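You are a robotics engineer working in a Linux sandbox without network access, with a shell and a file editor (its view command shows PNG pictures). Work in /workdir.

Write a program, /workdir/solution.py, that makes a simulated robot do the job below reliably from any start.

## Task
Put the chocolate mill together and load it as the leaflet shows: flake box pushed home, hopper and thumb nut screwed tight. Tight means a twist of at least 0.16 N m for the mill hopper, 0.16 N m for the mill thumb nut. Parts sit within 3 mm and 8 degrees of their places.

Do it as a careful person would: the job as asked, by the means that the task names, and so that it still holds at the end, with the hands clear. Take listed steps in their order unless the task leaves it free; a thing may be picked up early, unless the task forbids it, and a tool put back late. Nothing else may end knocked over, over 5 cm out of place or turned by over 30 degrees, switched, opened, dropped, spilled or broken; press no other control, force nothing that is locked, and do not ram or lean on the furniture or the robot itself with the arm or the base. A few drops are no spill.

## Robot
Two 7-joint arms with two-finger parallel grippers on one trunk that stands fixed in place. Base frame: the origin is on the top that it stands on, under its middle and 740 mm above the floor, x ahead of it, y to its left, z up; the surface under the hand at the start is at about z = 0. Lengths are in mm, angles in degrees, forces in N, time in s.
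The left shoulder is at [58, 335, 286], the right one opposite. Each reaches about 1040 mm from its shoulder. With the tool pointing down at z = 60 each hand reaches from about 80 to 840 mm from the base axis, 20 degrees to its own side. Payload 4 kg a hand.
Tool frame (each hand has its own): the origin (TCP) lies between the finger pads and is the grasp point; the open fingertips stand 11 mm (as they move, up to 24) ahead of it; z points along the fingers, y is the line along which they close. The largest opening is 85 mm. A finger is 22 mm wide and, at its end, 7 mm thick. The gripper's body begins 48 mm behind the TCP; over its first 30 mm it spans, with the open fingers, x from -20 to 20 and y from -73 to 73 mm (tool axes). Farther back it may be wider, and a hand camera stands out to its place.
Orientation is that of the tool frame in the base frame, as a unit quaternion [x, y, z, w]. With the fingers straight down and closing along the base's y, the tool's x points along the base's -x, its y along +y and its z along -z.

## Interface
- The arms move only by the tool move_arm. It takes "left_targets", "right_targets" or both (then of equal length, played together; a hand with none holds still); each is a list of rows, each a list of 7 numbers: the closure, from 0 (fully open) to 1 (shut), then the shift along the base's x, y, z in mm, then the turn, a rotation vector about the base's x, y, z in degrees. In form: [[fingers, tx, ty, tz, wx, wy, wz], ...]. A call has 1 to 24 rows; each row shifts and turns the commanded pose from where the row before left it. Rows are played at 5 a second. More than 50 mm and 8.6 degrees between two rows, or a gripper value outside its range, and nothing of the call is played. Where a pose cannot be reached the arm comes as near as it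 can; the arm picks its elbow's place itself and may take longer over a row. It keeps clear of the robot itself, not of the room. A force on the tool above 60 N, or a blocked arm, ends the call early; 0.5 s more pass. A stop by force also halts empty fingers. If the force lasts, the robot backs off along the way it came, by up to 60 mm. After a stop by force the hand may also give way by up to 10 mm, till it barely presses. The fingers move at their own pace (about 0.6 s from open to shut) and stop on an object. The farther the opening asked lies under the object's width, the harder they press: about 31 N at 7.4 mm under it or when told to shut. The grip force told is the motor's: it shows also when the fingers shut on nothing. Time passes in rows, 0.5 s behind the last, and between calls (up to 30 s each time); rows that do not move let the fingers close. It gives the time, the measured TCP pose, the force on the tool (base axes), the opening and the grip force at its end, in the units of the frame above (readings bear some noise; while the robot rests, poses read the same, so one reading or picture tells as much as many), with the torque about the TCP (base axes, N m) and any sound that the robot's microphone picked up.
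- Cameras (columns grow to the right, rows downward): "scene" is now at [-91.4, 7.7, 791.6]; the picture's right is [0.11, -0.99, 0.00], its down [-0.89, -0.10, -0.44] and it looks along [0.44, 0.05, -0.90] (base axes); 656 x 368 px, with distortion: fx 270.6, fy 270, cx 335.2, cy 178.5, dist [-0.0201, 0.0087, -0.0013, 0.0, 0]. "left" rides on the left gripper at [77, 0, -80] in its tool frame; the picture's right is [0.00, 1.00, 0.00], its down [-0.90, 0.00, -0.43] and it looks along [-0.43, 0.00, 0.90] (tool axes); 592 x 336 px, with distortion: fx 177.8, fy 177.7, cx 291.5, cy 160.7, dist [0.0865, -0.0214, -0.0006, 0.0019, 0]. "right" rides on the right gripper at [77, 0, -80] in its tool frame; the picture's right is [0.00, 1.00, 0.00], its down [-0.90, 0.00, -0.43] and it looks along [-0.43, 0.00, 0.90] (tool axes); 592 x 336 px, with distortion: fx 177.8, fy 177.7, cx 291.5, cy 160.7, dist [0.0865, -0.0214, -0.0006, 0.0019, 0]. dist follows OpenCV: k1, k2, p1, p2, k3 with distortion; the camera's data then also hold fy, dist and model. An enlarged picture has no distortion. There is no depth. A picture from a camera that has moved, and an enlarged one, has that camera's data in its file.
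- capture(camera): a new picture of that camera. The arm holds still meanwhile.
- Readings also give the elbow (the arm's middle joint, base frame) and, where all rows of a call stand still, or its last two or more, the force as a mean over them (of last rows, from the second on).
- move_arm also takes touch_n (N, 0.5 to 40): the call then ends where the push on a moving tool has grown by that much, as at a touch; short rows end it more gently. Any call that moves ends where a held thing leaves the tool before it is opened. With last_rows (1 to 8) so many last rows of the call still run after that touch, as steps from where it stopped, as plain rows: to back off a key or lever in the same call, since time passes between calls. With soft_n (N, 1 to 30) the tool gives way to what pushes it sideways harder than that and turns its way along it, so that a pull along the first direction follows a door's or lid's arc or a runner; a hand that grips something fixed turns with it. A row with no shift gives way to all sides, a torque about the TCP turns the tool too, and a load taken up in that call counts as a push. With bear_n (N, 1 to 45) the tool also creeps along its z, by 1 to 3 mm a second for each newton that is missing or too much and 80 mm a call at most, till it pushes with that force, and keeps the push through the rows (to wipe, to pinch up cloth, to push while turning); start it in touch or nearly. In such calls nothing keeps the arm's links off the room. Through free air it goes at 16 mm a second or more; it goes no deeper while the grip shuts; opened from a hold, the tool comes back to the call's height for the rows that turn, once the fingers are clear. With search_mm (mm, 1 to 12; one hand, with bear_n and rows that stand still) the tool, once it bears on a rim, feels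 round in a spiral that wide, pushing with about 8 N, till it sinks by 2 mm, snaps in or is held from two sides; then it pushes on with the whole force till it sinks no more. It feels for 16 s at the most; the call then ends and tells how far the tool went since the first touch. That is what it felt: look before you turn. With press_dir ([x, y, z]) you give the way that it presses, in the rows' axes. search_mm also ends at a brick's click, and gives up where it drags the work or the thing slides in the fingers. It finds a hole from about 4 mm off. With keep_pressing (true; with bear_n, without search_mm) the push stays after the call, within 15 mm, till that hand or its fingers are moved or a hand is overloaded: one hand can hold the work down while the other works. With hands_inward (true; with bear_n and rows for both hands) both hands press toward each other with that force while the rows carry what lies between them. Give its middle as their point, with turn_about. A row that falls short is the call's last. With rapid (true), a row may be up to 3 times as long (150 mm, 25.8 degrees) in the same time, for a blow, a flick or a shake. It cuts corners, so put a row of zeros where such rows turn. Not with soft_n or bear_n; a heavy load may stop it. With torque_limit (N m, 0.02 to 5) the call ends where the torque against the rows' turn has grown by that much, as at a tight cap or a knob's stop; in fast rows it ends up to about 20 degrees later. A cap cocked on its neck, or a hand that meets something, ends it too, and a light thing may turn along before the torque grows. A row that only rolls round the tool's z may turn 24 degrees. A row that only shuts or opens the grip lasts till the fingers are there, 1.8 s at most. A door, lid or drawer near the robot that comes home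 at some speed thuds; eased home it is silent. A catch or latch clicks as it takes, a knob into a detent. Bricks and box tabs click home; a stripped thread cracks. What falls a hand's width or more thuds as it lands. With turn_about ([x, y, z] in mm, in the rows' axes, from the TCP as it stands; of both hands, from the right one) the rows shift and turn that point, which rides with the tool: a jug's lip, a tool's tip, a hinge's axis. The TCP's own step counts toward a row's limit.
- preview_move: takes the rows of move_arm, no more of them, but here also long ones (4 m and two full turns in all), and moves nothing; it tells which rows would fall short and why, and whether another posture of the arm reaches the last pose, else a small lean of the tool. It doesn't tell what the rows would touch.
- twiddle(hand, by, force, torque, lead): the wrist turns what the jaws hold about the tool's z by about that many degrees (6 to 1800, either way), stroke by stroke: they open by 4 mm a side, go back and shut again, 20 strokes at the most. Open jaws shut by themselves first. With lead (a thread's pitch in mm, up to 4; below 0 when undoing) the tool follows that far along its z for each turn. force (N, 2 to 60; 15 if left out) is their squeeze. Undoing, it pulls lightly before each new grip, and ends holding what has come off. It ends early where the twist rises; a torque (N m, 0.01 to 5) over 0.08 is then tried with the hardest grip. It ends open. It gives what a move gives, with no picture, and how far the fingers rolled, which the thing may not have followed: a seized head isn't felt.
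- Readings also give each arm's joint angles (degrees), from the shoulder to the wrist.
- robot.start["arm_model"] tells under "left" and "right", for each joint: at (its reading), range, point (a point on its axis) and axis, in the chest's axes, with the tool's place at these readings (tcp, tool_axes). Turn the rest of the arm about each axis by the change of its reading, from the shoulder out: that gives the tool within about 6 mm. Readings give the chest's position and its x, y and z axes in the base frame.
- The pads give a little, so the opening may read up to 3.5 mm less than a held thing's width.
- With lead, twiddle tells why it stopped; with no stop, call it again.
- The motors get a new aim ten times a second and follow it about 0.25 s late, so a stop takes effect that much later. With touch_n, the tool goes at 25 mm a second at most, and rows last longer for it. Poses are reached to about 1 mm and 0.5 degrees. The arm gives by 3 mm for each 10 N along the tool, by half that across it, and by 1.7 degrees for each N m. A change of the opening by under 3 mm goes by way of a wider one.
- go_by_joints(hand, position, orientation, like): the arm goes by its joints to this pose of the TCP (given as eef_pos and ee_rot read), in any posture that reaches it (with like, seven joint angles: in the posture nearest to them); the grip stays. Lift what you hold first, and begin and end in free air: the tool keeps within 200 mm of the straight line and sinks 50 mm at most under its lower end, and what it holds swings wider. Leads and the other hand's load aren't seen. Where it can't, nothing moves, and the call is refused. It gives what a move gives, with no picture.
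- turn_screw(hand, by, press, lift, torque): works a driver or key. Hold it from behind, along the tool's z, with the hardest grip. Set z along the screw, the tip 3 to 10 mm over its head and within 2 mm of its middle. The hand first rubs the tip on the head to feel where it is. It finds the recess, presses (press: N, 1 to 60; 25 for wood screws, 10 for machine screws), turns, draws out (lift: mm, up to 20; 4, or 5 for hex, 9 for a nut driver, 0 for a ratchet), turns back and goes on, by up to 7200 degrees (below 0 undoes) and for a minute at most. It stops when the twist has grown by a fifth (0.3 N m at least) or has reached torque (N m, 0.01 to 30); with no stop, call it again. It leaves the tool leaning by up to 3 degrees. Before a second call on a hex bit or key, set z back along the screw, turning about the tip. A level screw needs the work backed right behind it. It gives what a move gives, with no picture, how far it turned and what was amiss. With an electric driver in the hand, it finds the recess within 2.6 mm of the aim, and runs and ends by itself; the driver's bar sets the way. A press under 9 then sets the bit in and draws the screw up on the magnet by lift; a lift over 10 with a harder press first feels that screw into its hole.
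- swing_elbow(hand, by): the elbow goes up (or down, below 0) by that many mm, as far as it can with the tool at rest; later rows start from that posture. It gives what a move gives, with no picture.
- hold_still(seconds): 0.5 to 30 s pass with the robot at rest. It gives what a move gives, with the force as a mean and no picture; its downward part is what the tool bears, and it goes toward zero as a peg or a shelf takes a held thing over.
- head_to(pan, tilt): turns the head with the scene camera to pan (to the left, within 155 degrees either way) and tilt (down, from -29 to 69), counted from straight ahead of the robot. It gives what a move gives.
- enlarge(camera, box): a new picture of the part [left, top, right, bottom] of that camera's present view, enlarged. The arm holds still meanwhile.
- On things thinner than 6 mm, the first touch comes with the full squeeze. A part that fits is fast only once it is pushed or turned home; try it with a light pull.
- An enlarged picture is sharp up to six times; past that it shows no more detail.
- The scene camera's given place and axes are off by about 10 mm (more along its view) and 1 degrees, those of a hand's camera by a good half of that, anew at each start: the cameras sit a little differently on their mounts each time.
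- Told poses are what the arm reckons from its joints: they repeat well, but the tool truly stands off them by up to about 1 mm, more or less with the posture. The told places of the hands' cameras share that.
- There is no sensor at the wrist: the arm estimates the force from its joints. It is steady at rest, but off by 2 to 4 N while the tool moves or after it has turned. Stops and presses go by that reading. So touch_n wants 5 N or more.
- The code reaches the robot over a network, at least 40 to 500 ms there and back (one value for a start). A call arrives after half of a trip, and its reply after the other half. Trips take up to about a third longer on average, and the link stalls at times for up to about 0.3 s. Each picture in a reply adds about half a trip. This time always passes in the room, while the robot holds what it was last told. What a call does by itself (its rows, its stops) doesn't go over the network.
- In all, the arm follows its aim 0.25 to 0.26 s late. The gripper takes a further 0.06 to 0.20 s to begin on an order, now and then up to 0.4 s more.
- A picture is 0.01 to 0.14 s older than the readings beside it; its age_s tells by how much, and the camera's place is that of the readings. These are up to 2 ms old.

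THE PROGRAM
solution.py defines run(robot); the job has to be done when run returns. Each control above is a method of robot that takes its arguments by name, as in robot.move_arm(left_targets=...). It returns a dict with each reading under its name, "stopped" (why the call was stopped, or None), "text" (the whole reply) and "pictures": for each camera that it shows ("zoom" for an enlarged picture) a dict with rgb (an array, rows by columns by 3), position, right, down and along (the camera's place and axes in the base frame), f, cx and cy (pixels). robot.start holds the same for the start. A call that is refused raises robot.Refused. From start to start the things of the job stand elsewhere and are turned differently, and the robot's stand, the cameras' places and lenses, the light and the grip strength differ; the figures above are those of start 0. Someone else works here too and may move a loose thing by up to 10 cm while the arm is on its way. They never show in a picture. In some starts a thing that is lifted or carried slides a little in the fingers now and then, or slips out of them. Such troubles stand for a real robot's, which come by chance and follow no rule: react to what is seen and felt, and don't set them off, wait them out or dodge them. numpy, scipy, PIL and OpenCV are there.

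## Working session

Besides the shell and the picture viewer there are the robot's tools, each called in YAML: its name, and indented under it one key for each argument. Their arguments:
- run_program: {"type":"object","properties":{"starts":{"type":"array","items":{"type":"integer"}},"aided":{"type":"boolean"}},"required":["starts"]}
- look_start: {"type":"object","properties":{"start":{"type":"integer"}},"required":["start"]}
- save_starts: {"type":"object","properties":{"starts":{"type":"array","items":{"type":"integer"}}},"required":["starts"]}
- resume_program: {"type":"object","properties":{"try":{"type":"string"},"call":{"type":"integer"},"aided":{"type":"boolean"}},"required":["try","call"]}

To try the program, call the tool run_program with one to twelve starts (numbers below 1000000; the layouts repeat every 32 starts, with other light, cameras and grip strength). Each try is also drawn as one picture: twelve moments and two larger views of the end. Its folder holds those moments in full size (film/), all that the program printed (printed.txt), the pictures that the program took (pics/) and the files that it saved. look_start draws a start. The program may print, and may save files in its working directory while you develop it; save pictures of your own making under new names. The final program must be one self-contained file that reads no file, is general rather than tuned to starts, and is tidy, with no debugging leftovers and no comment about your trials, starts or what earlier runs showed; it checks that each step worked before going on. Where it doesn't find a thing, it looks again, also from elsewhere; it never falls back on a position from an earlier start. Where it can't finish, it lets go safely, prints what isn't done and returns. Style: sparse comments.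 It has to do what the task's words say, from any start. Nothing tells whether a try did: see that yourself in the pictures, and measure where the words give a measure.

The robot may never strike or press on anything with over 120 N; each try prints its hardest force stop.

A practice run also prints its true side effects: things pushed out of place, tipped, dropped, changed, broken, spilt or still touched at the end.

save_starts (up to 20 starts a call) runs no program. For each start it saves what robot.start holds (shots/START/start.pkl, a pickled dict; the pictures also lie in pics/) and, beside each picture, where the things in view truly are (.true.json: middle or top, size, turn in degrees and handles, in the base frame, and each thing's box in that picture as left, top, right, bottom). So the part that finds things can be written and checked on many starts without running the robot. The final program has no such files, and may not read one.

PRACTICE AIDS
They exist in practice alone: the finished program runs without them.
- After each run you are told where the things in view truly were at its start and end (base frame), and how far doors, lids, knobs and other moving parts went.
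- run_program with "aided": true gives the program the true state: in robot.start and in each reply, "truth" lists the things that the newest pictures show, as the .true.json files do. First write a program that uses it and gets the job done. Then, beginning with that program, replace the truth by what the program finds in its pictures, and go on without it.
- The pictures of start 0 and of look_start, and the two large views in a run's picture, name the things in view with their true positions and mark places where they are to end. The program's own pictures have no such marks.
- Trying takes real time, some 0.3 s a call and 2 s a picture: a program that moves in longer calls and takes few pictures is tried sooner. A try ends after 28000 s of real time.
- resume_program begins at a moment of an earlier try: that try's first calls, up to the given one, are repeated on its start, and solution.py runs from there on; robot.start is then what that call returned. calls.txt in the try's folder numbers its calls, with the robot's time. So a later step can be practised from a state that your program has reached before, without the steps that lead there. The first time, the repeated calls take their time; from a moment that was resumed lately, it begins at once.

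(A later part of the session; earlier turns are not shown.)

run_program:
  starts: [3,7,11,12,13,14]
  aided: true

```text
start 3: the program ran to its end; ended at 634 s after 268 calls; force stops 0; side effects: none; picture: runs/015_start3/film.png
truly, at the start (base frame, mm): chocolate mill base middle [337.0, -44.0, 77.0], turned -171.0 degrees; mill flake box middle [499.0, 251.0, 23.0], turned -34.0 degrees; grating disc middle [407.0, 139.0, 17.0], turned 138.0 degrees; white chocolate wheel middle [300.0, -342.0, 21.0], turned 161.0 degrees; mill press plate middle [487.0, -417.0, 26.0], turned 92.0 degrees; mill crank middle [456.0, -249.0, 22.0], turned -87.0 degrees; mill hopper middle [348.0, 297.0, 32.0], turned 79.0 degrees; mill thumb nut middle [348.0, -214.0, 8.0], turned -9.0 degrees; marble disc board middle [358.0, 208.0, 4.0], turned -104.0 degrees; chocolate mill leaflet middle [618.0, -90.0, 133.0], turned -85.0 degrees; marble crank board middle [296.0, -366.0, 4.0], turned -103.0 degrees
truly, at the end (base frame, mm): chocolate mill base middle [337.0, -44.0, 77.0], turned -171.0 degrees; mill flake box middle [338.0, -53.0, 34.0], turned -171.0 degrees; grating disc middle [342.0, -67.0, 71.0], turned 107.0 degrees; white chocolate wheel middle [342.0, -66.0, 77.0], turned -173.0 degrees; mill press plate middle [342.0, -67.0, 116.0], turned 98.0 degrees; mill crank middle [312.0, -71.0, 151.0], turned -173.0 degrees; mill hopper middle [341.0, -67.0, 88.0], turned 39.0 degrees; mill thumb nut middle [341.0, -67.0, 151.0], turned 16.0 degrees
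hopper: it slipped out of the fingers
chocolate wheel: it lies otherwise than it seemed
The mill is assembled and loaded.
real 1134 cpu 39 began 00:56:22

start 7: the program ran to its end; ended at 1003 s after 432 calls; force stops 0; side effects: none; picture: runs/015_start7/film.png
truly, at the start (base frame, mm): chocolate mill base middle [227.0, -196.0, 77.0], turned -162.0 degrees; mill flake box middle [187.0, -35.0, 18.0], turned -84.0 degrees; grating disc middle [15.0, 136.0, 9.0], turned -179.0 degrees; white chocolate wheel middle [371.0, -463.0, 17.0], turned -75.0 degrees; mill crank middle [274.0, -533.0, 27.0], turned 169.0 degrees; mill hopper middle [288.0, 273.0, 30.0], turned -173.0 degrees; chocolate mill leaflet middle [471.0, -202.0, 133.0], turned -90.0 degrees; marble crank board middle [249.0, -421.0, 4.0], turned -90.0 degrees
truly, at the end (base frame, mm): chocolate mill base middle [227.0, -196.0, 77.0], turned -162.0 degrees; mill flake box middle [229.0, -204.0, 34.0], turned -162.0 degrees; grating disc middle [234.0, -217.0, 71.0], turned -152.0 degrees; white chocolate wheel middle [235.0, -217.0, 77.0], turned 136.0 degrees; mill press plate middle [234.0, -217.0, 116.0], turned -162.0 degrees; mill crank middle [206.0, -226.0, 151.0], turned -164.0 degrees; mill hopper middle [234.0, -217.0, 88.0], turned 175.0 degrees; mill thumb nut middle [234.0, -217.0, 151.0], turned 148.0 degrees
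grating disc: the left arm finds no clear way
grating disc: it slipped out of the fingers
hopper: it is no longer where it was
chocolate wheel: it lies otherwise than it seemed
chocolate wheel: it slipped out of the fingers
chocolate wheel: it slipped out of the fingers
crank: it lies otherwise than it seemed
The mill is assembled and loaded.
real 1533 cpu 94 began 00:56:46

start 11: the program ran to its end; ended at 743 s after 323 calls; force stops 0; side effects: none; picture: runs/015_start11/film.png
truly, at the start (base frame, mm): chocolate mill base middle [244.0, 172.0, 77.0], turned 77.0 degrees; mill flake box middle [446.0, 252.0, 18.0], turned 87.0 degrees; grating disc middle [649.0, 502.0, 9.0], turned 54.0 degrees; white chocolate wheel middle [525.0, -194.0, 13.0], turned -136.0 degrees; mill press plate middle [414.0, -233.0, 26.0], turned -126.0 degrees; mill crank middle [189.0, -44.0, 22.0], turned 72.0 degrees; mill hopper middle [163.0, 563.0, 32.0], turned 125.0 degrees; mill thumb nut middle [383.0, 340.0, 8.0], turned -119.0 degrees; marble crank board middle [368.0, -64.0, 4.0], turned -90.0 degrees; marble disc board middle [248.0, 491.0, 4.0], turned -86.0 degrees; chocolate mill leaflet middle [623.0, 146.0, 133.0], turned -91.0 degrees
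truly, at the end (base frame, mm): chocolate mill base middle [244.0, 172.0, 77.0], turned 77.0 degrees; mill flake box middle [236.0, 174.0, 34.0], turned 77.0 degrees; grating disc middle [222.0, 177.0, 71.0], turned -65.0 degrees; white chocolate wheel middle [221.0, 176.0, 77.0], turned -68.0 degrees; mill press plate middle [221.0, 177.0, 116.0], turned -104.0 degrees; mill crank middle [229.0, 206.0, 151.0], turned 75.0 degrees; mill hopper middle [222.0, 177.0, 88.0], turned 26.0 degrees; mill thumb nut middle [222.0, 177.0, 151.0], turned -155.0 degrees
truly, parts that move: kettle lid turns from 0 (shut) to 82 (open) degrees: -0 at the start, -0 to -0 on the way, -0 at the end
flake box: it slipped out of the fingers
flake box: it slipped out of the fingers
flake box: it is no longer where it was
flake box: the right hand can't place it as it holds it
flake box: the right hand can't place it as it holds it
grating disc: it slipped out of the fingers
The mill is assembled and loaded.
real 1304 cpu 72 began 00:56:22

start 12: the program ran to its end; ended at 679 s after 299 calls; force stops 0; side effects: none; picture: runs/015_start12/film.png
truly, at the start (base frame, mm): chocolate mill base middle [344.0, 207.0, 77.0], turned -3.0 degrees; mill flake box middle [346.0, 449.0, 26.0], turned 60.0 degrees; grating disc middle [191.0, 124.0, 9.0], turned 78.0 degrees; white chocolate wheel middle [149.0, 18.0, 13.0], turned 161.0 degrees; mill press plate middle [218.0, -195.0, 34.0], turned -116.0 degrees; mill crank middle [378.0, -218.0, 30.0], turned 122.0 degrees; mill hopper middle [274.0, 601.0, 24.0], turned 55.0 degrees; mill thumb nut middle [291.0, -126.0, 16.0], turned -8.0 degrees; chocolate mill leaflet middle [562.0, 108.0, 133.0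], turned -90.0 degrees; marble crank board middle [309.0, -150.0, 4.0], turned -112.0 degrees; marble disc board middle [256.0, 437.0, 4.0], turned -77.0 degrees
truly, at the end (base frame, mm): chocolate mill base middle [344.0, 207.0, 77.0], turned -3.0 degrees; mill flake box middle [344.0, 216.0, 34.0], turned -3.0 degrees; grating disc middle [345.0, 230.0, 71.0], turned 64.0 degrees; white chocolate wheel middle [344.0, 230.0, 77.0], turned 165.0 degrees; mill press plate middle [344.0, 230.0, 116.0], turned -4.0 degrees; mill crank middle [374.0, 227.0, 151.0], turned -5.0 degrees; mill hopper middle [345.0, 230.0, 88.0], turned -8.0 degrees; mill thumb nut middle [345.0, 230.0, 151.0], turned 4.0 degrees
grating disc: it lies otherwise than it seemed
The mill is assembled and loaded.
real 1176 cpu 43 began 00:56:21

start 13: the program ran to its end; ended at 658 s after 291 calls; force stops 0; side effects: none; picture: runs/015_start13/film.png
truly, at the start (base frame, mm): chocolate mill base middle [215.0, -45.0, 77.0], turned -9.0 degrees; mill flake box middle [517.0, 293.0, 18.0], turned -56.0 degrees; grating disc middle [363.0, -111.0, 9.0], turned -15.0 degrees; white chocolate wheel middle [285.0, -180.0, 13.0], turned -9.0 degrees; mill crank middle [512.0, -496.0, 22.0], turned -176.0 degrees; mill hopper middle [202.0, 204.0, 24.0], turned -43.0 degrees; mill thumb nut middle [282.0, -319.0, 16.0], turned -134.0 degrees; chocolate mill leaflet middle [624.0, -176.0, 133.0], turned -90.0 degrees; marble crank board middle [387.0, -343.0, 4.0], turned -79.0 degrees; marble disc board middle [368.0, 171.0, 4.0], turned -90.0 degrees
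truly, at the end (base frame, mm): chocolate mill base middle [215.0, -45.0, 77.0], turned -9.0 degrees; mill flake box middle [218.0, -36.0, 34.0], turned -9.0 degrees; grating disc middle [220.0, -22.0, 71.0], turned -2.0 degrees; white chocolate wheel middle [219.0, -22.0, 77.0], turned -13.0 degrees; mill press plate middle [219.0, -22.0, 116.0], turned 80.0 degrees; mill crank middle [248.0, -28.0, 151.0], turned -11.0 degrees; mill hopper middle [219.0, -22.0, 88.0], turned -53.0 degrees; mill thumb nut middle [219.0, -22.0, 151.0], turned -2.0 degrees
grating disc: it slipped out of the fingers
The mill is assembled and loaded.
real 1102 cpu 47 began 00:56:45

start 14: the program ran to its end; ended at 544 s after 273 calls; force stops 0; side effects: none; picture: runs/015_start14/film.png
truly, at the start (base frame, mm): chocolate mill base middle [257.0, -109.0, 77.0], turned -15.0 degrees; mill flake box middle [354.0, 278.0, 26.0], turned -90.0 degrees; grating disc middle [413.0, -86.0, 9.0], turned 132.0 degrees; white chocolate wheel middle [422.0, -400.0, 13.0], turned 59.0 degrees; mill press plate middle [255.0, -387.0, 34.0], turned 149.0 degrees; mill crank middle [291.0, -209.0, 13.0], turned -7.0 degrees; mill hopper middle [473.0, 153.0, 32.0], turned -104.0 degrees; mill thumb nut middle [462.0, -307.0, 8.0], turned 135.0 degrees; marble crank board middle [258.0, -342.0, 4.0], turned -100.0 degrees; chocolate mill leaflet middle [624.0, -177.0, 133.0], turned -90.0 degrees; marble disc board middle [397.0, 197.0, 4.0], turned -93.0 degrees
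truly, at the end (base frame, mm): chocolate mill base middle [257.0, -108.0, 77.0], turned -16.0 degrees; mill flake box middle [164.0, 35.0, 18.0], turned 120.0 degrees; grating disc middle [413.0, -86.0, 9.0], turned 132.0 degrees; white chocolate wheel middle [422.0, -400.0, 13.0], turned 59.0 degrees; mill press plate middle [255.0, -387.0, 34.0], turned 149.0 degrees; mill crank middle [291.0, -210.0, 13.0], turned -4.0 degrees; mill hopper middle [473.0, 153.0, 32.0], turned -104.0 degrees; mill thumb nut middle [462.0, -307.0, 8.0], turned 135.0 degrees
flake box: it caught on its way in
flake box: it caught on its way in
flake box: it caught on its way in
flake box: it caught on its way in
flake box: it caught on its way in
flake box: it caught on its way in
flake box: the right hand can't place it as it holds it
flake box: it is no longer where it was
flake box: it caught on its way in
flake box: it caught on its way in
flake box: the left hand can't place it as it holds it
Not fitted: flake box, grating disc, hopper, chocolate wheel, press plate, crank, thumb nut
real 857 cpu 89 began 00:56:21
```

View /workdir/runs/015_start14/film.png

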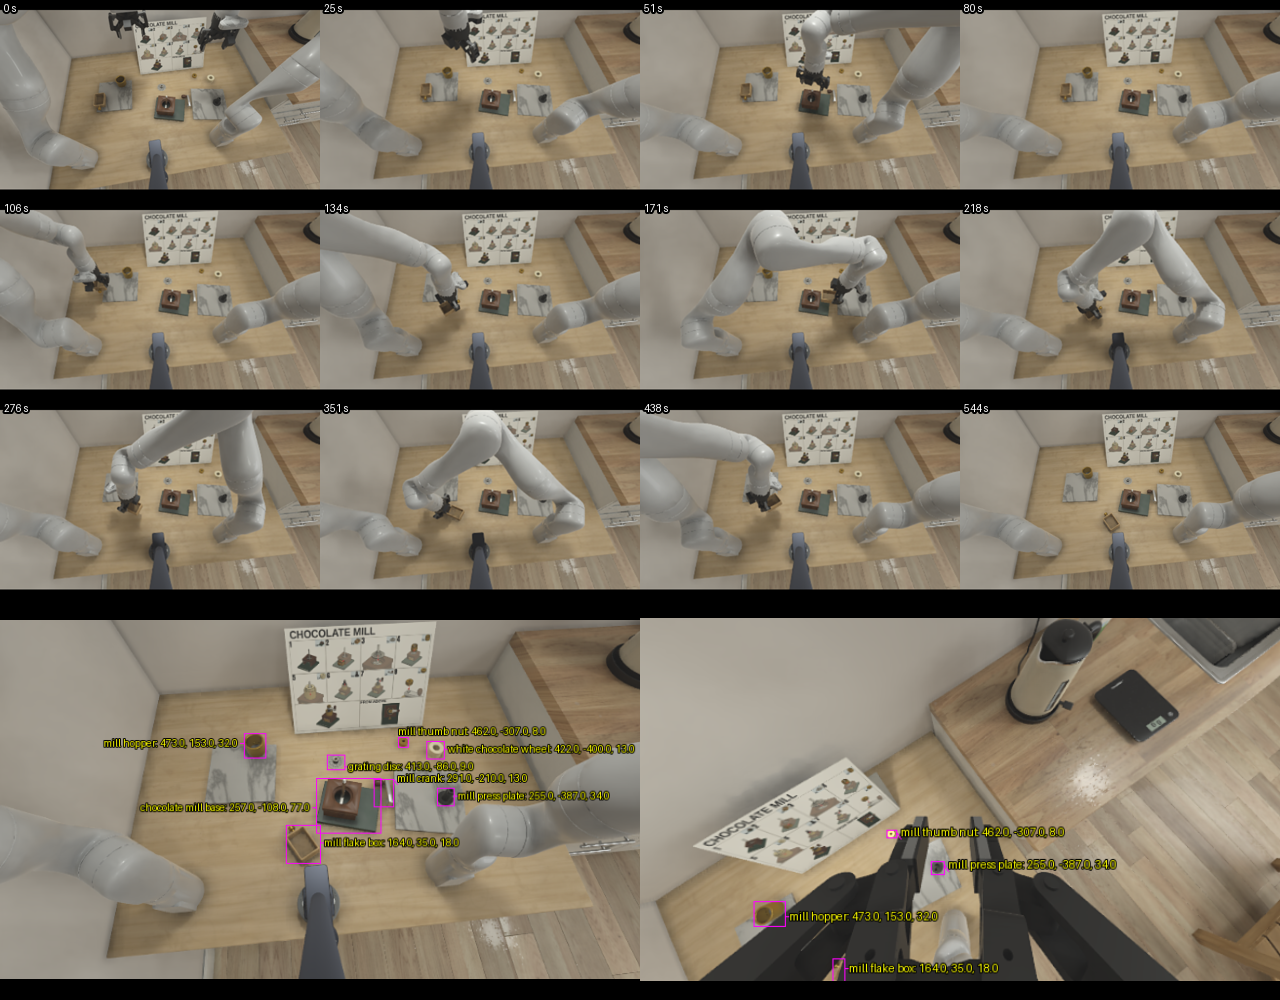

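```bash
cd /workdir && cat tools/show.sh tools/win.sh && grep -v '   #' runs/015_start14/out.txt | cut -c1-220 | head -90
```

```text
#!/bin/bash
# show.sh RUN PATTERN : notes of all starts of a run
for d in /workdir/runs/$1*; do echo "== $(basename $d)"; grep -E "$2" $d/out.txt | sed 's/ J \[[^]]*\]//; s/  */ /g; s/stopped in row \([0-9]*\) ([a-z ]*): /stop \1 /; s/the force on the tool changed.*/touch/' | cut -c1-${3:-150}; done
#!/bin/bash
# win.sh RUN T0 T1 [width] [J]
awk -v a=$2 -v b=$3 '$1>=a && $1<=b' /workdir/runs/$1/out.txt | ( [ -n "$5" ] && cat || sed 's/ J \[[^]]*\]//' ) | sed "s/  */ /g; s/stopped in row \([0-9]*\) ([a-z ]*): /stop \1 /; s/the force on the tool changed.*/touch/; s/{'touch_n': 7}/T/; s/ move / /; s/chocolate //; s/grating //; s/press //" | cut -c1-${4:-150}
  16.6 walls [655, 505, 725] [array([ 247.23, -332.89]), array([387.73, 204.85])]
  16.6 leads base [(0.77, [270.0, -87.0]), (0.77, [213.0, -29.0]), (0.77, [208.0, -145.0]), (0.05, [-7.0, 50.0])]
  16.6 pin base [257.25 -80.32  -8.44] yaw -15.1 tilt 0.9 0.80
  26.4 calib left [266.79 -90.67   0.77] yaw -15.5 tilt 0.6 0.85
  30.4 calib left [260.97 -91.58   0.73] yaw -15.5 tilt 0.5 0.75
  36.5 calib left [265.94 -84.21   0.25] yaw -15.5 tilt 0.4 0.77
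  36.5 mount left [-2.11  0.23  1.22 -0.34 -0.42 -0.36] [262.68 -87.37   0.  ] yaw -15.2 tilt 0.0 0.18
  47.6 calib right [261.4  -82.05   1.23] yaw -15.3 tilt 0.2 0.89
  51.0 calib right [267.6  -84.85   1.31] yaw -15.2 tilt 0.3 0.81
  57.3 calib right [256.68 -87.03   1.45] yaw -15.1 tilt 0.4 0.82
  57.3 mount right [-2.64  4.29  1.29  0.03 -0.12 -0.19] [262.38 -87.02   0.  ] yaw -15.0 tilt 0.0 0.19
  64.6 align head [-5.04  6.43 -9.51  0.65  0.77  0.03] 0.75
  64.6 leads flake box [(0.72, [314.0, 282.0]), (0.39, [456.0, 150.0]), (0.32, [506.0, 167.0]), (0.24, [453.0, -303.0]), (0.23, [453.0, -302.0])]
  64.6 pin flake box [364.99 281.22   5.69] yaw -90.2 tilt 1.8 0.67
  64.6 leads crank [(0.49, [251.0, -54.0]), (0.48, [250.0, -54.0]), (0.48, [252.0, -54.0]), (0.47, [252.0, -54.0]), (0.39, [380.0, -647.0])]
  64.6 pin crank [ 220.65 -114.9     5.33] yaw 74.0 tilt 18.0 0.49
  64.6 pin crank [ 413.28 -691.11    6.75] yaw 177.4 tilt 15.0 0.24
  64.6 pin crank [ 259.52 -228.26   14.61] yaw -6.1 tilt 87.5 0.76
  64.6 leads hopper [(0.79, [501.0, 164.0]), (0.79, [460.0, 151.0]), (0.2, [452.0, -302.0]), (0.19, [452.0, -301.0]), (0.18, [453.0, -301.0])]
  64.6 pin hopper [472.66 155.61   7.84] yaw -0.0 tilt 0.4 0.84
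  64.6 leads press plate [(0.73, [248.0, -381.0]), (0.71, [249.0, -382.0]), (0.7, [249.0, -382.0]), (0.57, [279.0, -91.0]), (0.53, [279.0, -87.0])]
  64.6 pin press plate [ 254.16 -388.06    8.62] yaw 61.4 tilt 0.3 0.82
  64.6 leads grating disc [(0.84, [407.0, -80.0]), (0.83, [407.0, -78.0]), (0.31, [300.0, -371.0]), (0.31, [652.0, -415.0]), (0.3, [216.0, -240.0])]
  64.6 pin grating disc [411.49 -85.8    2.42] yaw 0.0 tilt 0.7 0.87
  64.6 leads chocolate wheel [(0.84, [424.0, -408.0]), (0.83, [424.0, -413.0]), (0.83, [426.0, -408.0]), (0.33, [264.0, -206.0]), (0.31, [422.0, -63.0])]
  64.6 pin chocolate wheel [ 418.43 -398.32    5.75] yaw -0.2 tilt 1.0 0.85
  64.6 leads thumb nut [(0.87, [460.0, -306.0]), (0.85, [460.0, -306.0]), (0.85, [460.0, -306.0]), (0.41, [513.0, 169.0]), (0.36, [463.0, 152.0])]
  64.6 pin thumb nut [ 461.15 -307.      2.58] yaw -0.0 tilt 0.6 0.91
  94.4 pin flake box [365.37 277.89   8.07] yaw -90.6 tilt 0.6 0.76
  94.4 GRIP flake box left 57 -1.10 [341.25 277.82  41.53] yaw 179.4 tilt 179.4
  97.9 measure flake box [364.86 277.27   8.  ] yaw -90.3 tilt 0.0 [-0.51 -0.63 -0.07 -0.57  0.21  0.28] 0.70
 109.8 REPLAN left 6 [-64.6  29.2  10.1  80.   -5.   71.2  67.3]
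 114.0 load flake box [ 0.26  0.39 -0.13 -0.05 -0.35 -0.28] 0.62 (0, 0, 0)
 114.0 base [262.67 -86.25  -0.58] yaw -15.4 tilt 0.0 [ 0.29  0.76 -0.58  0.02 -0.   -0.35] 0.65
 114.0 LINE UP flake box [ 0.29  0.76 -0.58  0.02 -0.   -0.35] held [-24.14   0.47  33.77] 0.61
 120.8 SETBACK flake box it caught on its way in
 121.9 load flake box [ 0.11 -0.22 -0.11  0.24 -0.05  0.21] 0.61 (0, 0, 0)
 121.9 base [261.88 -86.63  -0.66] yaw -15.1 tilt 0.0 [-0.79 -0.38 -0.08 -0.01 -0.    0.3 ] 0.70
 121.9 LINE UP flake box [-0.79 -0.38 -0.08 -0.01 -0.    0.3 ] held [-24.02   0.26  33.66] 0.64
 128.6 SETBACK flake box it caught on its way in
 134.0 load flake box [-0.26 -0.48  0.5   0.8   0.48  0.26] 0.58 (0, 0, 0)
 145.2 pin flake box [213.79 129.63   0.16] yaw 30.4 tilt 0.7 0.68
 145.2 GRIP flake box left 57 -0.26 [227.27 107.27  35.51] yaw -59.7 tilt 169.5
 148.8 measure flake box [214.27 129.79   0.  ] yaw 30.4 tilt 0.0 [ 0.48  0.16 -0.58 -0.19 -0.67  0.  ] 0.65
 162.2 load flake box [-0.01 -0.14 -0.47  0.07 -0.24 -0.12] 0.63 (0, 0, 0)
 162.2 base [262.54 -87.21  -0.34] yaw -14.9 tilt 0.0 [ 0.66 -0.58  0.31 -0.01  0.    0.18] 0.69
 162.2 LINE UP flake box [ 0.66 -0.58  0.31 -0.01  0.    0.18] held [-19.99   0.28  38.33] 9.42
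 169.2 SETBACK flake box it caught on its way in
 171.1 load flake box [-0.05 -0.12 -0.06  0.39  0.71 -0.15] 0.64 (0, 0, 0)
 171.1 base [262.53 -86.76  -0.95] yaw -15.2 tilt 0.0 [-0.01  0.45 -0.61  0.02 -0.   -0.36] 0.72
 171.1 LINE UP flake box [-0.01  0.45 -0.61  0.02 -0.   -0.36] held [-20.04   0.16  38.27] 10.14
 178.7 SETBACK flake box it caught on its way in
 183.3 load flake box [-0.64 -0.14  0.9   0.17  0.27  0.03] 0.60 (0, 0, 0)
 209.2 pin flake box [213.64 129.9   -1.31] yaw 30.2 tilt 1.1 0.76
 209.2 GRIP flake box right 57 -0.26 [224.64 110.05  35.78] yaw -59.9 tilt 170.8
 213.0 measure flake box [213.64 128.67  -0.  ] yaw 30.2 tilt 0.0 [-0.   -1.23 -0.93 -1.09  0.3   0.01] 0.73
 227.6 load flake box [-0.63 -0.05 -0.15 -1.04  0.04 -0.35] 0.63 (0, 0, 0)
 227.6 base [262.02 -85.89  -0.5 ] yaw -15.1 tilt 0.0 [-0.52  0.87  0.45 -0.01 -0.03  0.13] 0.60
 227.6 LINE UP flake box [-0.52  0.87  0.45 -0.01 -0.03  0.13] held [-28.89   0.71  30.38] 10.35
 234.3 SETBACK flake box it caught on its way in
 235.5 load flake box [ 0.22 -0.2   0.53  0.58  1.25 -0.01] 0.62 (0, 0, 0)
 235.5 base [262.31 -86.08  -0.6 ] yaw -15.2 tilt 0.0 [ 0.29 -0.2  -0.1  -0.    0.03 -0.09] 0.66
 235.5 LINE UP flake box [ 0.29 -0.2  -0.1  -0.    0.03 -0.09] held [-28.67   0.51  30.9 ] 9.06
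 242.2 SETBACK flake box it caught on its way in
 250.8 load flake box [ 0.58 -1.01  0.05  2.98  1.82  0.41] 0.64 (0, 0, 0)
 262.8 pin flake box [216.82 110.74   0.78] yaw 150.5 tilt 6.1 0.65
 262.8 GRIP flake box right 57 -0.26 [224.27 131.6   38.61] yaw 61.7 tilt 167.8
 266.5 measure flake box [213.3  112.21   0.  ] yaw 150.2 tilt 0.0 [-3.51  1.47 -3.41  2.5   5.62 -0.35] 0.70
 266.5 GRIP flake box right 57 -0.26 [224.34 131.49  35.17] yaw 60.2 tilt 170.0
 268.2 measure flake box [214.09 111.88   0.  ] yaw 150.1 tilt 0.0 [ 0.79 -0.33 -0.    0.   -0.   -0.09] 0.75
 284.4 load flake box [ 1.78  1.38  4.92 -0.35  6.17 -0.62] 0.62 (0, 0, 0)
 284.4 SETBACK flake box the right hand can't place it as it holds it
 293.9 load flake box [ 1.61 -0.47  3.55  0.93  4.37  0.1 ] 0.63 (0, 0, 0)
 317.7 pin flake box [217.95 112.    -1.13] yaw 150.1 tilt 4.4 0.66
 317.7 GRIP flake box left 57 -0.26 [229.25 132.07  40.1 ] yaw 60.1 tilt 174.4
 325.2 measure flake box [216.9  111.97  -0.  ] yaw 150.3 tilt 0.0 [-1.05 -0.02 -3.07 -3.65  2.42  0.14] 0.46
 325.2 pin flake box [214.72 113.16   1.31] yaw 149.4 tilt 4.3 0.53
 325.2 measure flake box [215.63 112.41   2.2 ] yaw 149.7 tilt 2.0 [-2.31  0.41 -0.87 -1.89  3.5  -0.37] 0.54
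 325.2 pin flake box [214.72 113.16   1.31] yaw 149.4 tilt 4.3 0.53
 325.2 SETBACK flake box it is no longer where it was
 342.0 pin flake box [215.55 109.69  -7.03] yaw 149.9 tilt 1.4 0.64
 342.0 GRIP flake box right 17.40 5.30 [238.2  157.96  38.48] yaw 59.9 tilt 164.8
 346.6 measure flake box [214.69 109.91   0.  ] yaw 150.0 tilt 0.0 [-0.86  0.21 -0.97 -1.13  0.78  0.12] 0.68
 363.1 load flake box [ 0.92  0.29  0.54 -0.89  1.16  0.24] 0.76 (0, 0, 0)
 363.1 base [261.26 -85.67  -0.73] yaw -14.9 tilt 0.0 [-1.05  0.41 -0.13  0.01 -0.01  0.34] 0.75
 363.1 LINE UP flake box [-1.05  0.41 -0.13  0.01 -0.01  0.34] held [-52.87  -4.51  37.27] 14.34
 374.3 SETBACK flake box it caught on its way in
 375.7 load flake box [-1.3   1.05 -2.99  1.98 -2.33 -1.68] 0.64 (0, 0, 0)
 375.7 base [261.16 -85.17  -0.44] yaw -14.9 tilt 0.0 [-0.09  0.51  0.29 -0.01  0.   -0.02] 0.74
 375.7 LINE UP flake box [-0.09  0.51  0.29 -0.01  0.   -0.02] held [-54.17  -3.46  34.29] 16.32
```

```bash
cd /workdir && tools/win.sh 015_start14 114 121 170; tools/show.sh 015 'TWIST|SETBACK|REPLAN|leant|BUG' 170 | grep -v "caught on its way in"
```

```text
 114.0 # 61 l 6 [232.6, -197.1, 129.2] F [1.8, -2.2, -0.2] Mz -0.39 w 57.20 20.90 
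 114.0 load flake box [ 0.26 0.39 -0.13 -0.05 -0.35 -0.28] 0.62 (0, 0, 0)
 114.0 base [262.67 -86.25 -0.58] yaw -15.4 tilt 0.0 [ 0.29 0.76 -0.58 0.02 -0. -0.35] 0.65
 114.0 LINE UP flake box [ 0.29 0.76 -0.58 0.02 -0. -0.35] held [-24.14 0.47 33.77] 0.61
 116.5 # 64 l 5 [233.2, -196.1, 74.5] F [1.2, -0.5, 0.0] Mz -0.27 w 57.20 20.30 
 118.3 # 65 l 5 T [232.8, -196.4, 60.1] F [-0.1, -1.4, 0.7] Mz -0.26 w 57.20 20.10 ['stop 5 touch
 119.7 # 66 l 3 T [232.8, -196.8, 59.7] F [0.3, 0.1, -0.6] Mz -0.03 w 56.80 20.30 ['stop 3 touch
 120.8 # 67 l 2 [232.9, -195.9, 74.8] F [0.6, 0.1, -2.5] Mz -0.01 w 56.80 20.60 
 120.8 SETBACK flake box it caught on its way in
== 015_start11
 92.4 SETBACK flake box it slipped out of the fingers
 110.2 SETBACK flake box it slipped out of the fingers
 134.2 SETBACK flake box it is no longer where it was
 157.0 SETBACK flake box the right hand can't place it as it holds it
 157.0 SETBACK flake box the right hand can't place it as it holds it
 261.5 SETBACK grating disc it slipped out of the fingers
 395.2 TWIST [-0.23 0.09 0.25]
 401.0 TWIST [0.12 0.38 0.29 0.86]
 723.2 TWIST [0.05 0.32 0.25 0.24 0.04 0.33 0.31 0.29 0.32 0.28]
 734.6 TWIST [-0.02 0.3 0.25 0.25 0.29 0.27 0.24 0.16 0. 0.08]
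== 015_start12
 122.7 SETBACK grating disc it lies otherwise than it seemed
 274.9 TWIST [0.23 0.5 0.51 0.45 0.43 0.83]
 649.3 TWIST [ 0.05 0.21 0.2 0.22 0.26 0.11 0.14 -0.04 0.12 -0.03]
 661.6 TWIST [-0.03 0.1 -0.01 -0.02 0.01 -0.12 -0.02 0.21 0.25 0.26]
 668.4 TWIST [-0.02 0.18 0.29 0.27 0.5 ]
== 015_start13
 139.9 SETBACK grating disc it slipped out of the fingers
 267.2 TWIST [-0.07 0.23 0.18 0.14 0.1 0.03 0.08 0.18 0.23 0.62]
 649.2 TWIST [0. 0.27 0.21 0.23 0.27 0.24 0.59]
== 015_start14
 109.8 REPLAN left 6 [-64.6 29.2 10.1 80. -5. 71.2 67.3]
 284.4 SETBACK flake box the right hand can't place it as it holds it
 325.2 SETBACK flake box it is no longer where it was
 449.5 SETBACK flake box the left hand can't place it as it holds it
 473.0 REPLAN left 80 [ -47.3 42.8 -39.8 83. 25.4 52.9 -165.6]
 478.9 REPLAN left 80 [ -47.3 42.8 -39.8 83. 25.4 52.9 -165.5]
 484.8 REPLAN left 80 [ -47.3 42.8 -39.8 83. 25.4 52.9 -165.5]
 491.2 REPLAN left 80 [ -47.3 42.8 -39.8 83. 25.4 52.9 -165.5]
== 015_start3
 176.6 SETBACK hopper it slipped out of the fingers
 277.4 TWIST [0.11 0.28 0.28 0.02 0.04 0.23 0.37 0.37 0.33 0.21]
 282.1 TWIST [-0.25 0.05 0.59]
 296.3 SETBACK chocolate wheel it lies otherwise than it seemed
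 624.8 TWIST [0.1 0.29 0.41 0.39 0.35 0.38 0.66]
== 015_start7
 158.8 SETBACK grating disc the left arm finds no clear way
 208.3 SETBACK grating disc it slipped out of the fingers
 319.6 SETBACK hopper it is no longer where it was
 449.6 TWIST [0.12 0.16 0.36 0.24 0.25 0.42 0.97]
 465.9 SETBACK chocolate wheel it lies otherwise than it seemed
 491.1 SETBACK chocolate wheel it slipped out of the fingers
 524.6 SETBACK chocolate wheel it slipped out of the fingers
 654.8 SETBACK crank it lies otherwise than it seemed
 993.2 TWIST [-0.15 0.17 0.27 0.37]
```

```bash
cd /workdir && cat tools/sim.py; cat tools/replay.py; cat tmp/s1.py
```

```text
# kinematic stand-in for testing the planner
exec(open('/workdir/tools/lib.py').read())
QUIET=True
class Sim:
    class Refused(Exception): pass
    def __init__(s,st): s.start=st; s.r=dict(st); s.rows=0; s.gbj=0
    def put(s,arm,q):
        T=chain(arm.shoulder,q)[0]; h=arm.side
        s.r.update({h+'_eef_pos':T[:3,3],h+'_ee_rot':Rotation.from_matrix(T[:3,:3]).as_quat(),h+'_joint angles':q*JOINT_SIGNS[h],'stopped':None,'text':''})
    def move_arm(s,left_targets=None,right_targets=None,**k):
        arm=s.w.arms[left_targets is None]; rows=left_targets or right_targets; T=arm.tool; q=arm.angles
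        for r in rows:
            assert length(np.array(r[1:4]))<=50 and length(np.array(r[4:]))<=8.6,r
            T=nudged(T,r[1:4],r[4:]); q=follow(arm.shoulder,q,T); s.rows+=1
            if not ((q>JOINT_LOW-4)&(q<JOINT_HIGH+3)).all(): s.ev.append('RANGE')
        s.put(arm,q); w=85*(1-rows[-1][0])
        if w<1:
            if arm.load: w=arm.width
            elif len(s.w.using)==2 and len(rows)==1 and not any(rows[0][1:]): w=s.w.using[1].width
        s.r[arm.side+'_grip_width']=w
        return dict(s.r)
    def go_by_joints(s,hand,position,orientation,like):
        arm=s.w.arms[hand=='right']; s.put(arm,np.array(like)*JOINT_SIGNS[hand]); s.gbj+=1; return dict(s.r)
def rest_on(room,th,xy,R):
    c=R@pose(-th.shape.middle); p=apply(pose((*xy,0))@c,th.shape.skin)
    return pose((*xy,(room.ground(p)-p[:,2]).max()))@c
_plans={}
def scene(n,rng=None,fallen=0):
    st,tr=shot(n); sim=Sim(st); w=sim.w=Fitter(sim); room=w.room; sim.ev=[]
    if n not in _plans: w.eyes.map_table(); _plans[n]=room.walls,room.leaflet
    room.walls,room.leaflet=_plans[n]
    room.boards=[shift(*t['centre'][:2],0)@turn(Z*t['yaw']) for k,t in tr.items() if 'board' in k]
    for a in w.arms: sim.put(a,follow(a.shoulder,a.angles,a.tool)); a.readings.update(sim.r); a.rest=room.resting_posture(a)
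    for th in room.things:
        t=tr.get(TRUE[th.name]) or truth_at(load('006_start7'))[TRUE[th.name]]
        R=turn(Z*(t['yaw'] if rng is None else rng.uniform(0,360)))
        if th.rests and fallen and rng.random()<fallen: R=R@th.rests[rng.integers(len(th.rests))]
        th.frame=rest_on(room,th,t['centre'][:2],R)
    w.base.frame=grounded(w.base.frame)
    for f in ('inspect','measure','measure_base'): setattr(w.eyes,f,lambda *a:None)
    w.eyes.check_load=lambda *a:None
    def lf(things):
        for t in things: t.frame=t._old
    for t in room.things:
        def lose(t=t): t._old=t.frame; t.frame,t.last_seen=None,None
        t.lose=lose
    w.look_for=lf; w.screw_tight=lambda arm,part: w.let_go(arm)
    def cs(arm,part,*a):
        spin=turn(Z*heading((inverse(w.base.frame)@part.frame)[:3,0])); part.fitted=True; part.seat=part.seat@spin; part.frame=w.base.frame@part.seat
        if hasattr(w,'look_down') and not w.look_down(arm,part): sim.ev.append('NOLOOK')
    w.check_seat=cs
    old=w.put_down
    def pd(arm,pl):
        p=arm.load; old(arm,pl); up=p.frame[2,:3]; tilt=angle_between(up,Z)
        def tgt(r): return r[2,:3] if p.period==360 else unit(np.r_[unit(up[:2])*length(r[2,:2]),r[2,2]])
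        u=Z if tilt<(75 if p.name in('grating disc','crank') else 48) else min((tgt(r) for r in p.rests),key=lambda u:angle_between(u,up))
        wu=p.frame[:3,:3]@u; R=turn(unit(np.cross(wu,Z))*angle_between(wu,Z))@pose(rotation=p.frame[:3,:3])
        p.frame=rest_on(room,p,p.middle[:2],R); sim.ev.append(f'stage{tilt:.0f}' if tilt>1 else 'stage')
    w.put_down=pd
    return sim,w
def play(sim,w,only=None):
    out=[]; w.park_arms(); B=w.base.frame
    try:
        if only in (None,'flake box'): w.make_room()
    except Setback as e: out.append('ROOM '+str(e))
    if B is not w.base.frame: out.append('made room')
    for p in w.parts:
        sim.ev=[]; w.using,w.failed,w.room.elbow_play=[],[],15; t=time.time(); F=p.frame
        try:
            for _ in range(10 if only in(None,p.name) else 0):
                try: w.advance(p)
                except Setback as e: sim.ev.append(str(e)[-22:]); w.failed+=w.using; w.room.elbow_play=30
                if p.fitted or sum('get at' in e for e in sim.ev)>1: break
        except KeyError: pass
        if not p.fitted:
            if only in(None,p.name): sim.ev.append('FAIL '+P(F))
            p.fitted=True; p.frame=w.base.frame@p.seat
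            for a in w.arms: a.load=None
        if time.time()-t>15: sim.ev.append(f'{time.time()-t:.0f}s')
        if sim.ev: out.append(f"{p.name.split()[-1]}{angle_between(F[:3,2],Z):.0f}: {', '.join(k+('x%d'%len(g) if len(g)>1 else '') for k,g in ((k,list(g)) for k,g in itertools.groupby(sim.ev)))}")
    return out
def why(room,arm,q,bulk):
    l=arm.links(q)[12:]
    return f"range {within_range(q)} fix {room.fixture_gap(l).min()-70:.0f} other {cdist(l,bulk).min()-116:.0f} self {cdist(l[-12:],arm.links(q)[:12]).min()-106:.0f} q {q.round()}"

def restore(run):
    S=pickle.load(open(f'/workdir/tmp/state_{run}.pkl','rb')); sim,w=scene(0); room=w.room
    for a,(rest,mount,op,ld,held) in zip(w.arms,S['arms']):
        a.shoulder=Arm(Fake(S['start']),a.side,{}).shoulder; a.rest,a.mount,a.opening,a.held=rest,mount,op,held; a.load=next((t for t in room.things if t.name==ld),None)
    sim.r.update(S['readings']); w.arms[0].readings.update(S['readings']); room.walls,room.leaflet,room.boards=S['walls'],S['leaflet'],S['boards']
    for t,(f,fitted,seat) in zip(room.things,S['things']): t.frame,t.fitted,t.seat=f,fitted,seat
    sim.truth=S['truth']; return sim,w
# replay.py RUN CALL [SETBACK substring] -> tmp/state_RUN.pkl (state just before that call / at that setback)
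import sys,pickle,glob,numpy as np,os
run=sys.argv[1]; N=int(sys.argv[2]); pat=sys.argv[3] if len(sys.argv)>3 else None
d=glob.glob(f'/workdir/runs/*{run}')[0]; L=pickle.load(open(d+'/log.pkl','rb')); G={}
exec(open(d+'/solution.py').read(),G)
class Stop(BaseException): pass
calls=[e for e in L if e['kind'] in('call','refused')]
class R:
    start=L[0]['reply']; n=0
    class Refused(Exception): pass
    def __getattr__(s,name):
        def f(**k):
            if s.n+1>=N or s.n>=len(calls): raise Stop
            e=calls[s.n]; s.n+=1
            if e['name']!=name: print('DIVERGED',s.n,name,e['name']); raise Stop
            if e['kind']=='refused': raise s.Refused(e['text'])
            return e['reply']
        return f
def note(*a):
    if pat and a[0]=='SETBACK' and pat in str(a[2]): raise Stop
G['note']=note; G['keep']=lambda *a,**k:None
r=R(); w=G['Fitter'](r)
try: w.assemble()
except Stop: pass
rd={k:v for k,v in w.arms[0].readings.items()}
pickle.dump(dict(start=r.start,readings=rd,walls=w.room.walls,leaflet=w.room.leaflet,boards=w.room.boards,things=[(t.frame,t.fitted,t.seat) for t in w.room.things],
  arms=[(a.rest,a.mount,a.opening,a.load and a.load.name,a.held) for a in w.arms],truth={t['name']:t for e in [L[0]]+calls[:r.n] for t in (e.get('reply') or {}).get('truth') or []}),open(f'/workdir/tmp/state_{run}.pkl','wb'))
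print('stopped at',r.n,[round(x[1]) for x in w.room.walls],w.room.walls[1][0],[(b[:2,3].round(1),round(G['heading'](b[:3,0]),1)) for b in w.room.boards])
exec(open('/workdir/tools/sim.py').read())
for n in map(int,sys.argv[1:]):
    t=time.time(); sim,w=scene(n); print(n,play(sim,w),sim.rows,round(time.time()-t),flush=True)
```

```bash
cd /workdir && cat tools/tr.py; tools/win.sh 015_start11 640 740 230; 
```

```text
import sys; sys.path.insert(0,'/workdir/tools')
from lib import *
L=load(sys.argv[1]); a,b=int(sys.argv[2]),int(sys.argv[3]); last={}
for e in L:
    if e['kind']=='call' and a<=e['n']<=b:
        s=''
        for t in e['reply'].get('truth') or []:
            v=(t['centre'],t.get('yaw'),t.get('size'))
            if any(k in t['name'] for k in sys.argv[4:]) and 'board' not in t['name'] and last.get(t['name'])!=v: s+=f" {t['name'].split()[-1]} {np.array(v[0]).astype(int)} {v[1]:.0f} {np.array(v[2]).astype(int)};"; last[t['name']]=v
        if s: print(e['n'],s)
 655.0 # 293 twid l 0 {'by': 900, 'force': 25, 'torque': 0.22, 'lead': 1.25} [222.8, 177.3, 174.0] F [7.8, 6.2, 10.8] Mz -0.28 w 42.00 0.00 ['fingers rolled: 800.0', 'strokes: 5']
 708.1 # 294 twid l 0 {'by': 900, 'force': 25, 'torque': 0.22, 'lead': 1.25} [223.1, 176.7, 172.3] F [4.3, 2.8, 6.1] Mz -0.16 w 42.00 0.10 ['fingers rolled: 464.0', 'strokes: 5', 'stopped: the twist at the wrist rose to the torque
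 711.9 # 295 l 16 [223.4, 176.9, 172.0] F [0.3, 0.8, -0.2] Mz -0.18 w 37.20 0.00 
 712.9 # 296 l 1 [222.7, 176.1, 172.2] F [-1.9, -0.6, 0.5] Mz -0.09 w 28.80 28.30 
 713.9 # 297 l 2 [222.6, 176.2, 172.2] F [0.3, -1.4, -0.2] Mz 0.18 w 28.80 28.80 
 715.0 # 298 l 2 [222.6, 176.2, 172.2] F [-2.5, -1.4, -0.5] Mz 0.11 w 28.80 29.10 
 716.0 # 299 l 2 [222.6, 176.1, 172.2] F [-3.1, -1.9, -0.8] Mz 0.10 w 28.80 28.50 
 717.0 # 300 l 2 [222.6, 176.1, 172.2] F [-3.0, -1.1, -0.2] Mz -0.10 w 28.80 28.80 
 718.0 # 301 l 2 [222.5, 176.2, 172.2] F [-3.9, -4.1, 0.3] Mz 0.19 w 28.80 28.10 
 719.0 # 302 l 2 [222.7, 176.0, 172.1] F [-2.7, -4.7, -0.3] Mz 0.17 w 29.30 28.70 
 720.0 # 303 l 2 [222.6, 176.0, 172.1] F [-2.5, -4.7, -0.6] Mz 0.15 w 29.30 28.70 
 721.0 # 304 l 2 [222.5, 176.1, 172.1] F [-2.2, -4.8, -0.2] Mz 0.18 w 29.30 28.10 
 722.0 # 305 l 2 [222.5, 176.1, 172.1] F [-2.7, -1.8, 0.9] Mz 0.14 w 29.50 28.50 
 723.2 # 306 l 1 [223.5, 176.3, 172.3] F [0.7, 0.6, 0.3] Mz -0.14 w 36.70 0.10 
 723.2 TWIST [0.05 0.32 0.25 0.24 0.04 0.33 0.31 0.29 0.32 0.28]
 724.3 # 307 l 1 [222.7, 175.7, 172.3] F [-1.4, -1.1, 0.1] Mz -0.02 w 29.50 28.70 
 725.3 # 308 l 2 [222.6, 175.7, 172.3] F [-2.5, -3.2, 0.1] Mz 0.30 w 29.50 29.00 
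 726.3 # 309 l 2 [222.6, 175.8, 172.3] F [-2.1, -2.7, -1.0] Mz 0.25 w 29.50 29.20 
 727.3 # 310 l 2 [222.4, 175.9, 172.2] F [-0.9, -3.8, 0.0] Mz 0.25 w 30.00 29.00 
 728.3 # 311 l 2 [222.4, 176.0, 172.2] F [-1.8, -3.4, 0.2] Mz 0.29 w 30.00 29.20 
 729.3 # 312 l 2 [222.3, 176.0, 172.1] F [-0.5, -0.4, -0.4] Mz 0.27 w 30.00 29.10 
 730.3 # 313 l 2 [222.4, 175.9, 172.1] F [-1.0, -2.4, 0.3] Mz 0.24 w 30.00 29.10 
 731.3 # 314 l 2 [222.3, 176.0, 172.1] F [-0.3, -3.6, 0.9] Mz 0.16 w 30.00 28.40 
 732.4 # 315 l 2 [222.3, 175.9, 172.1] F [-1.1, -2.7, 0.3] Mz 0.00 w 30.00 29.60 
 733.4 # 316 l 2 [222.2, 176.2, 172.1] F [-1.1, -2.5, 0.8] Mz 0.08 w 30.00 29.10 
 734.6 # 317 l 1 [223.1, 176.2, 172.1] F [1.1, 0.2, 1.3] Mz 0.00 w 37.20 0.10 
 734.6 TWIST [-0.02 0.3 0.25 0.25 0.29 0.27 0.24 0.16 0. 0.08]
 736.2 # 318 l 4 [223.2, 176.1, 222.8] F [0.8, 0.6, -0.1] Mz -0.23 w 37.20 0.20 
 737.5 # 319 l 1 [221.5, 176.8, 218.1] F [1.7, 0.7, 1.6] Mz -0.22 w 85.20 0.10 
 737.5 base [222.03 176.51 0.1 ] yaw 76.8 tilt 0.1 [-0.09 -0.39 -0.26 0.02 -0.09 0.01] 0.89
 737.5 SEAT thumb nut [ 0.04 -0.01 0.11 0.03 -0. 0. ] 0.89
```

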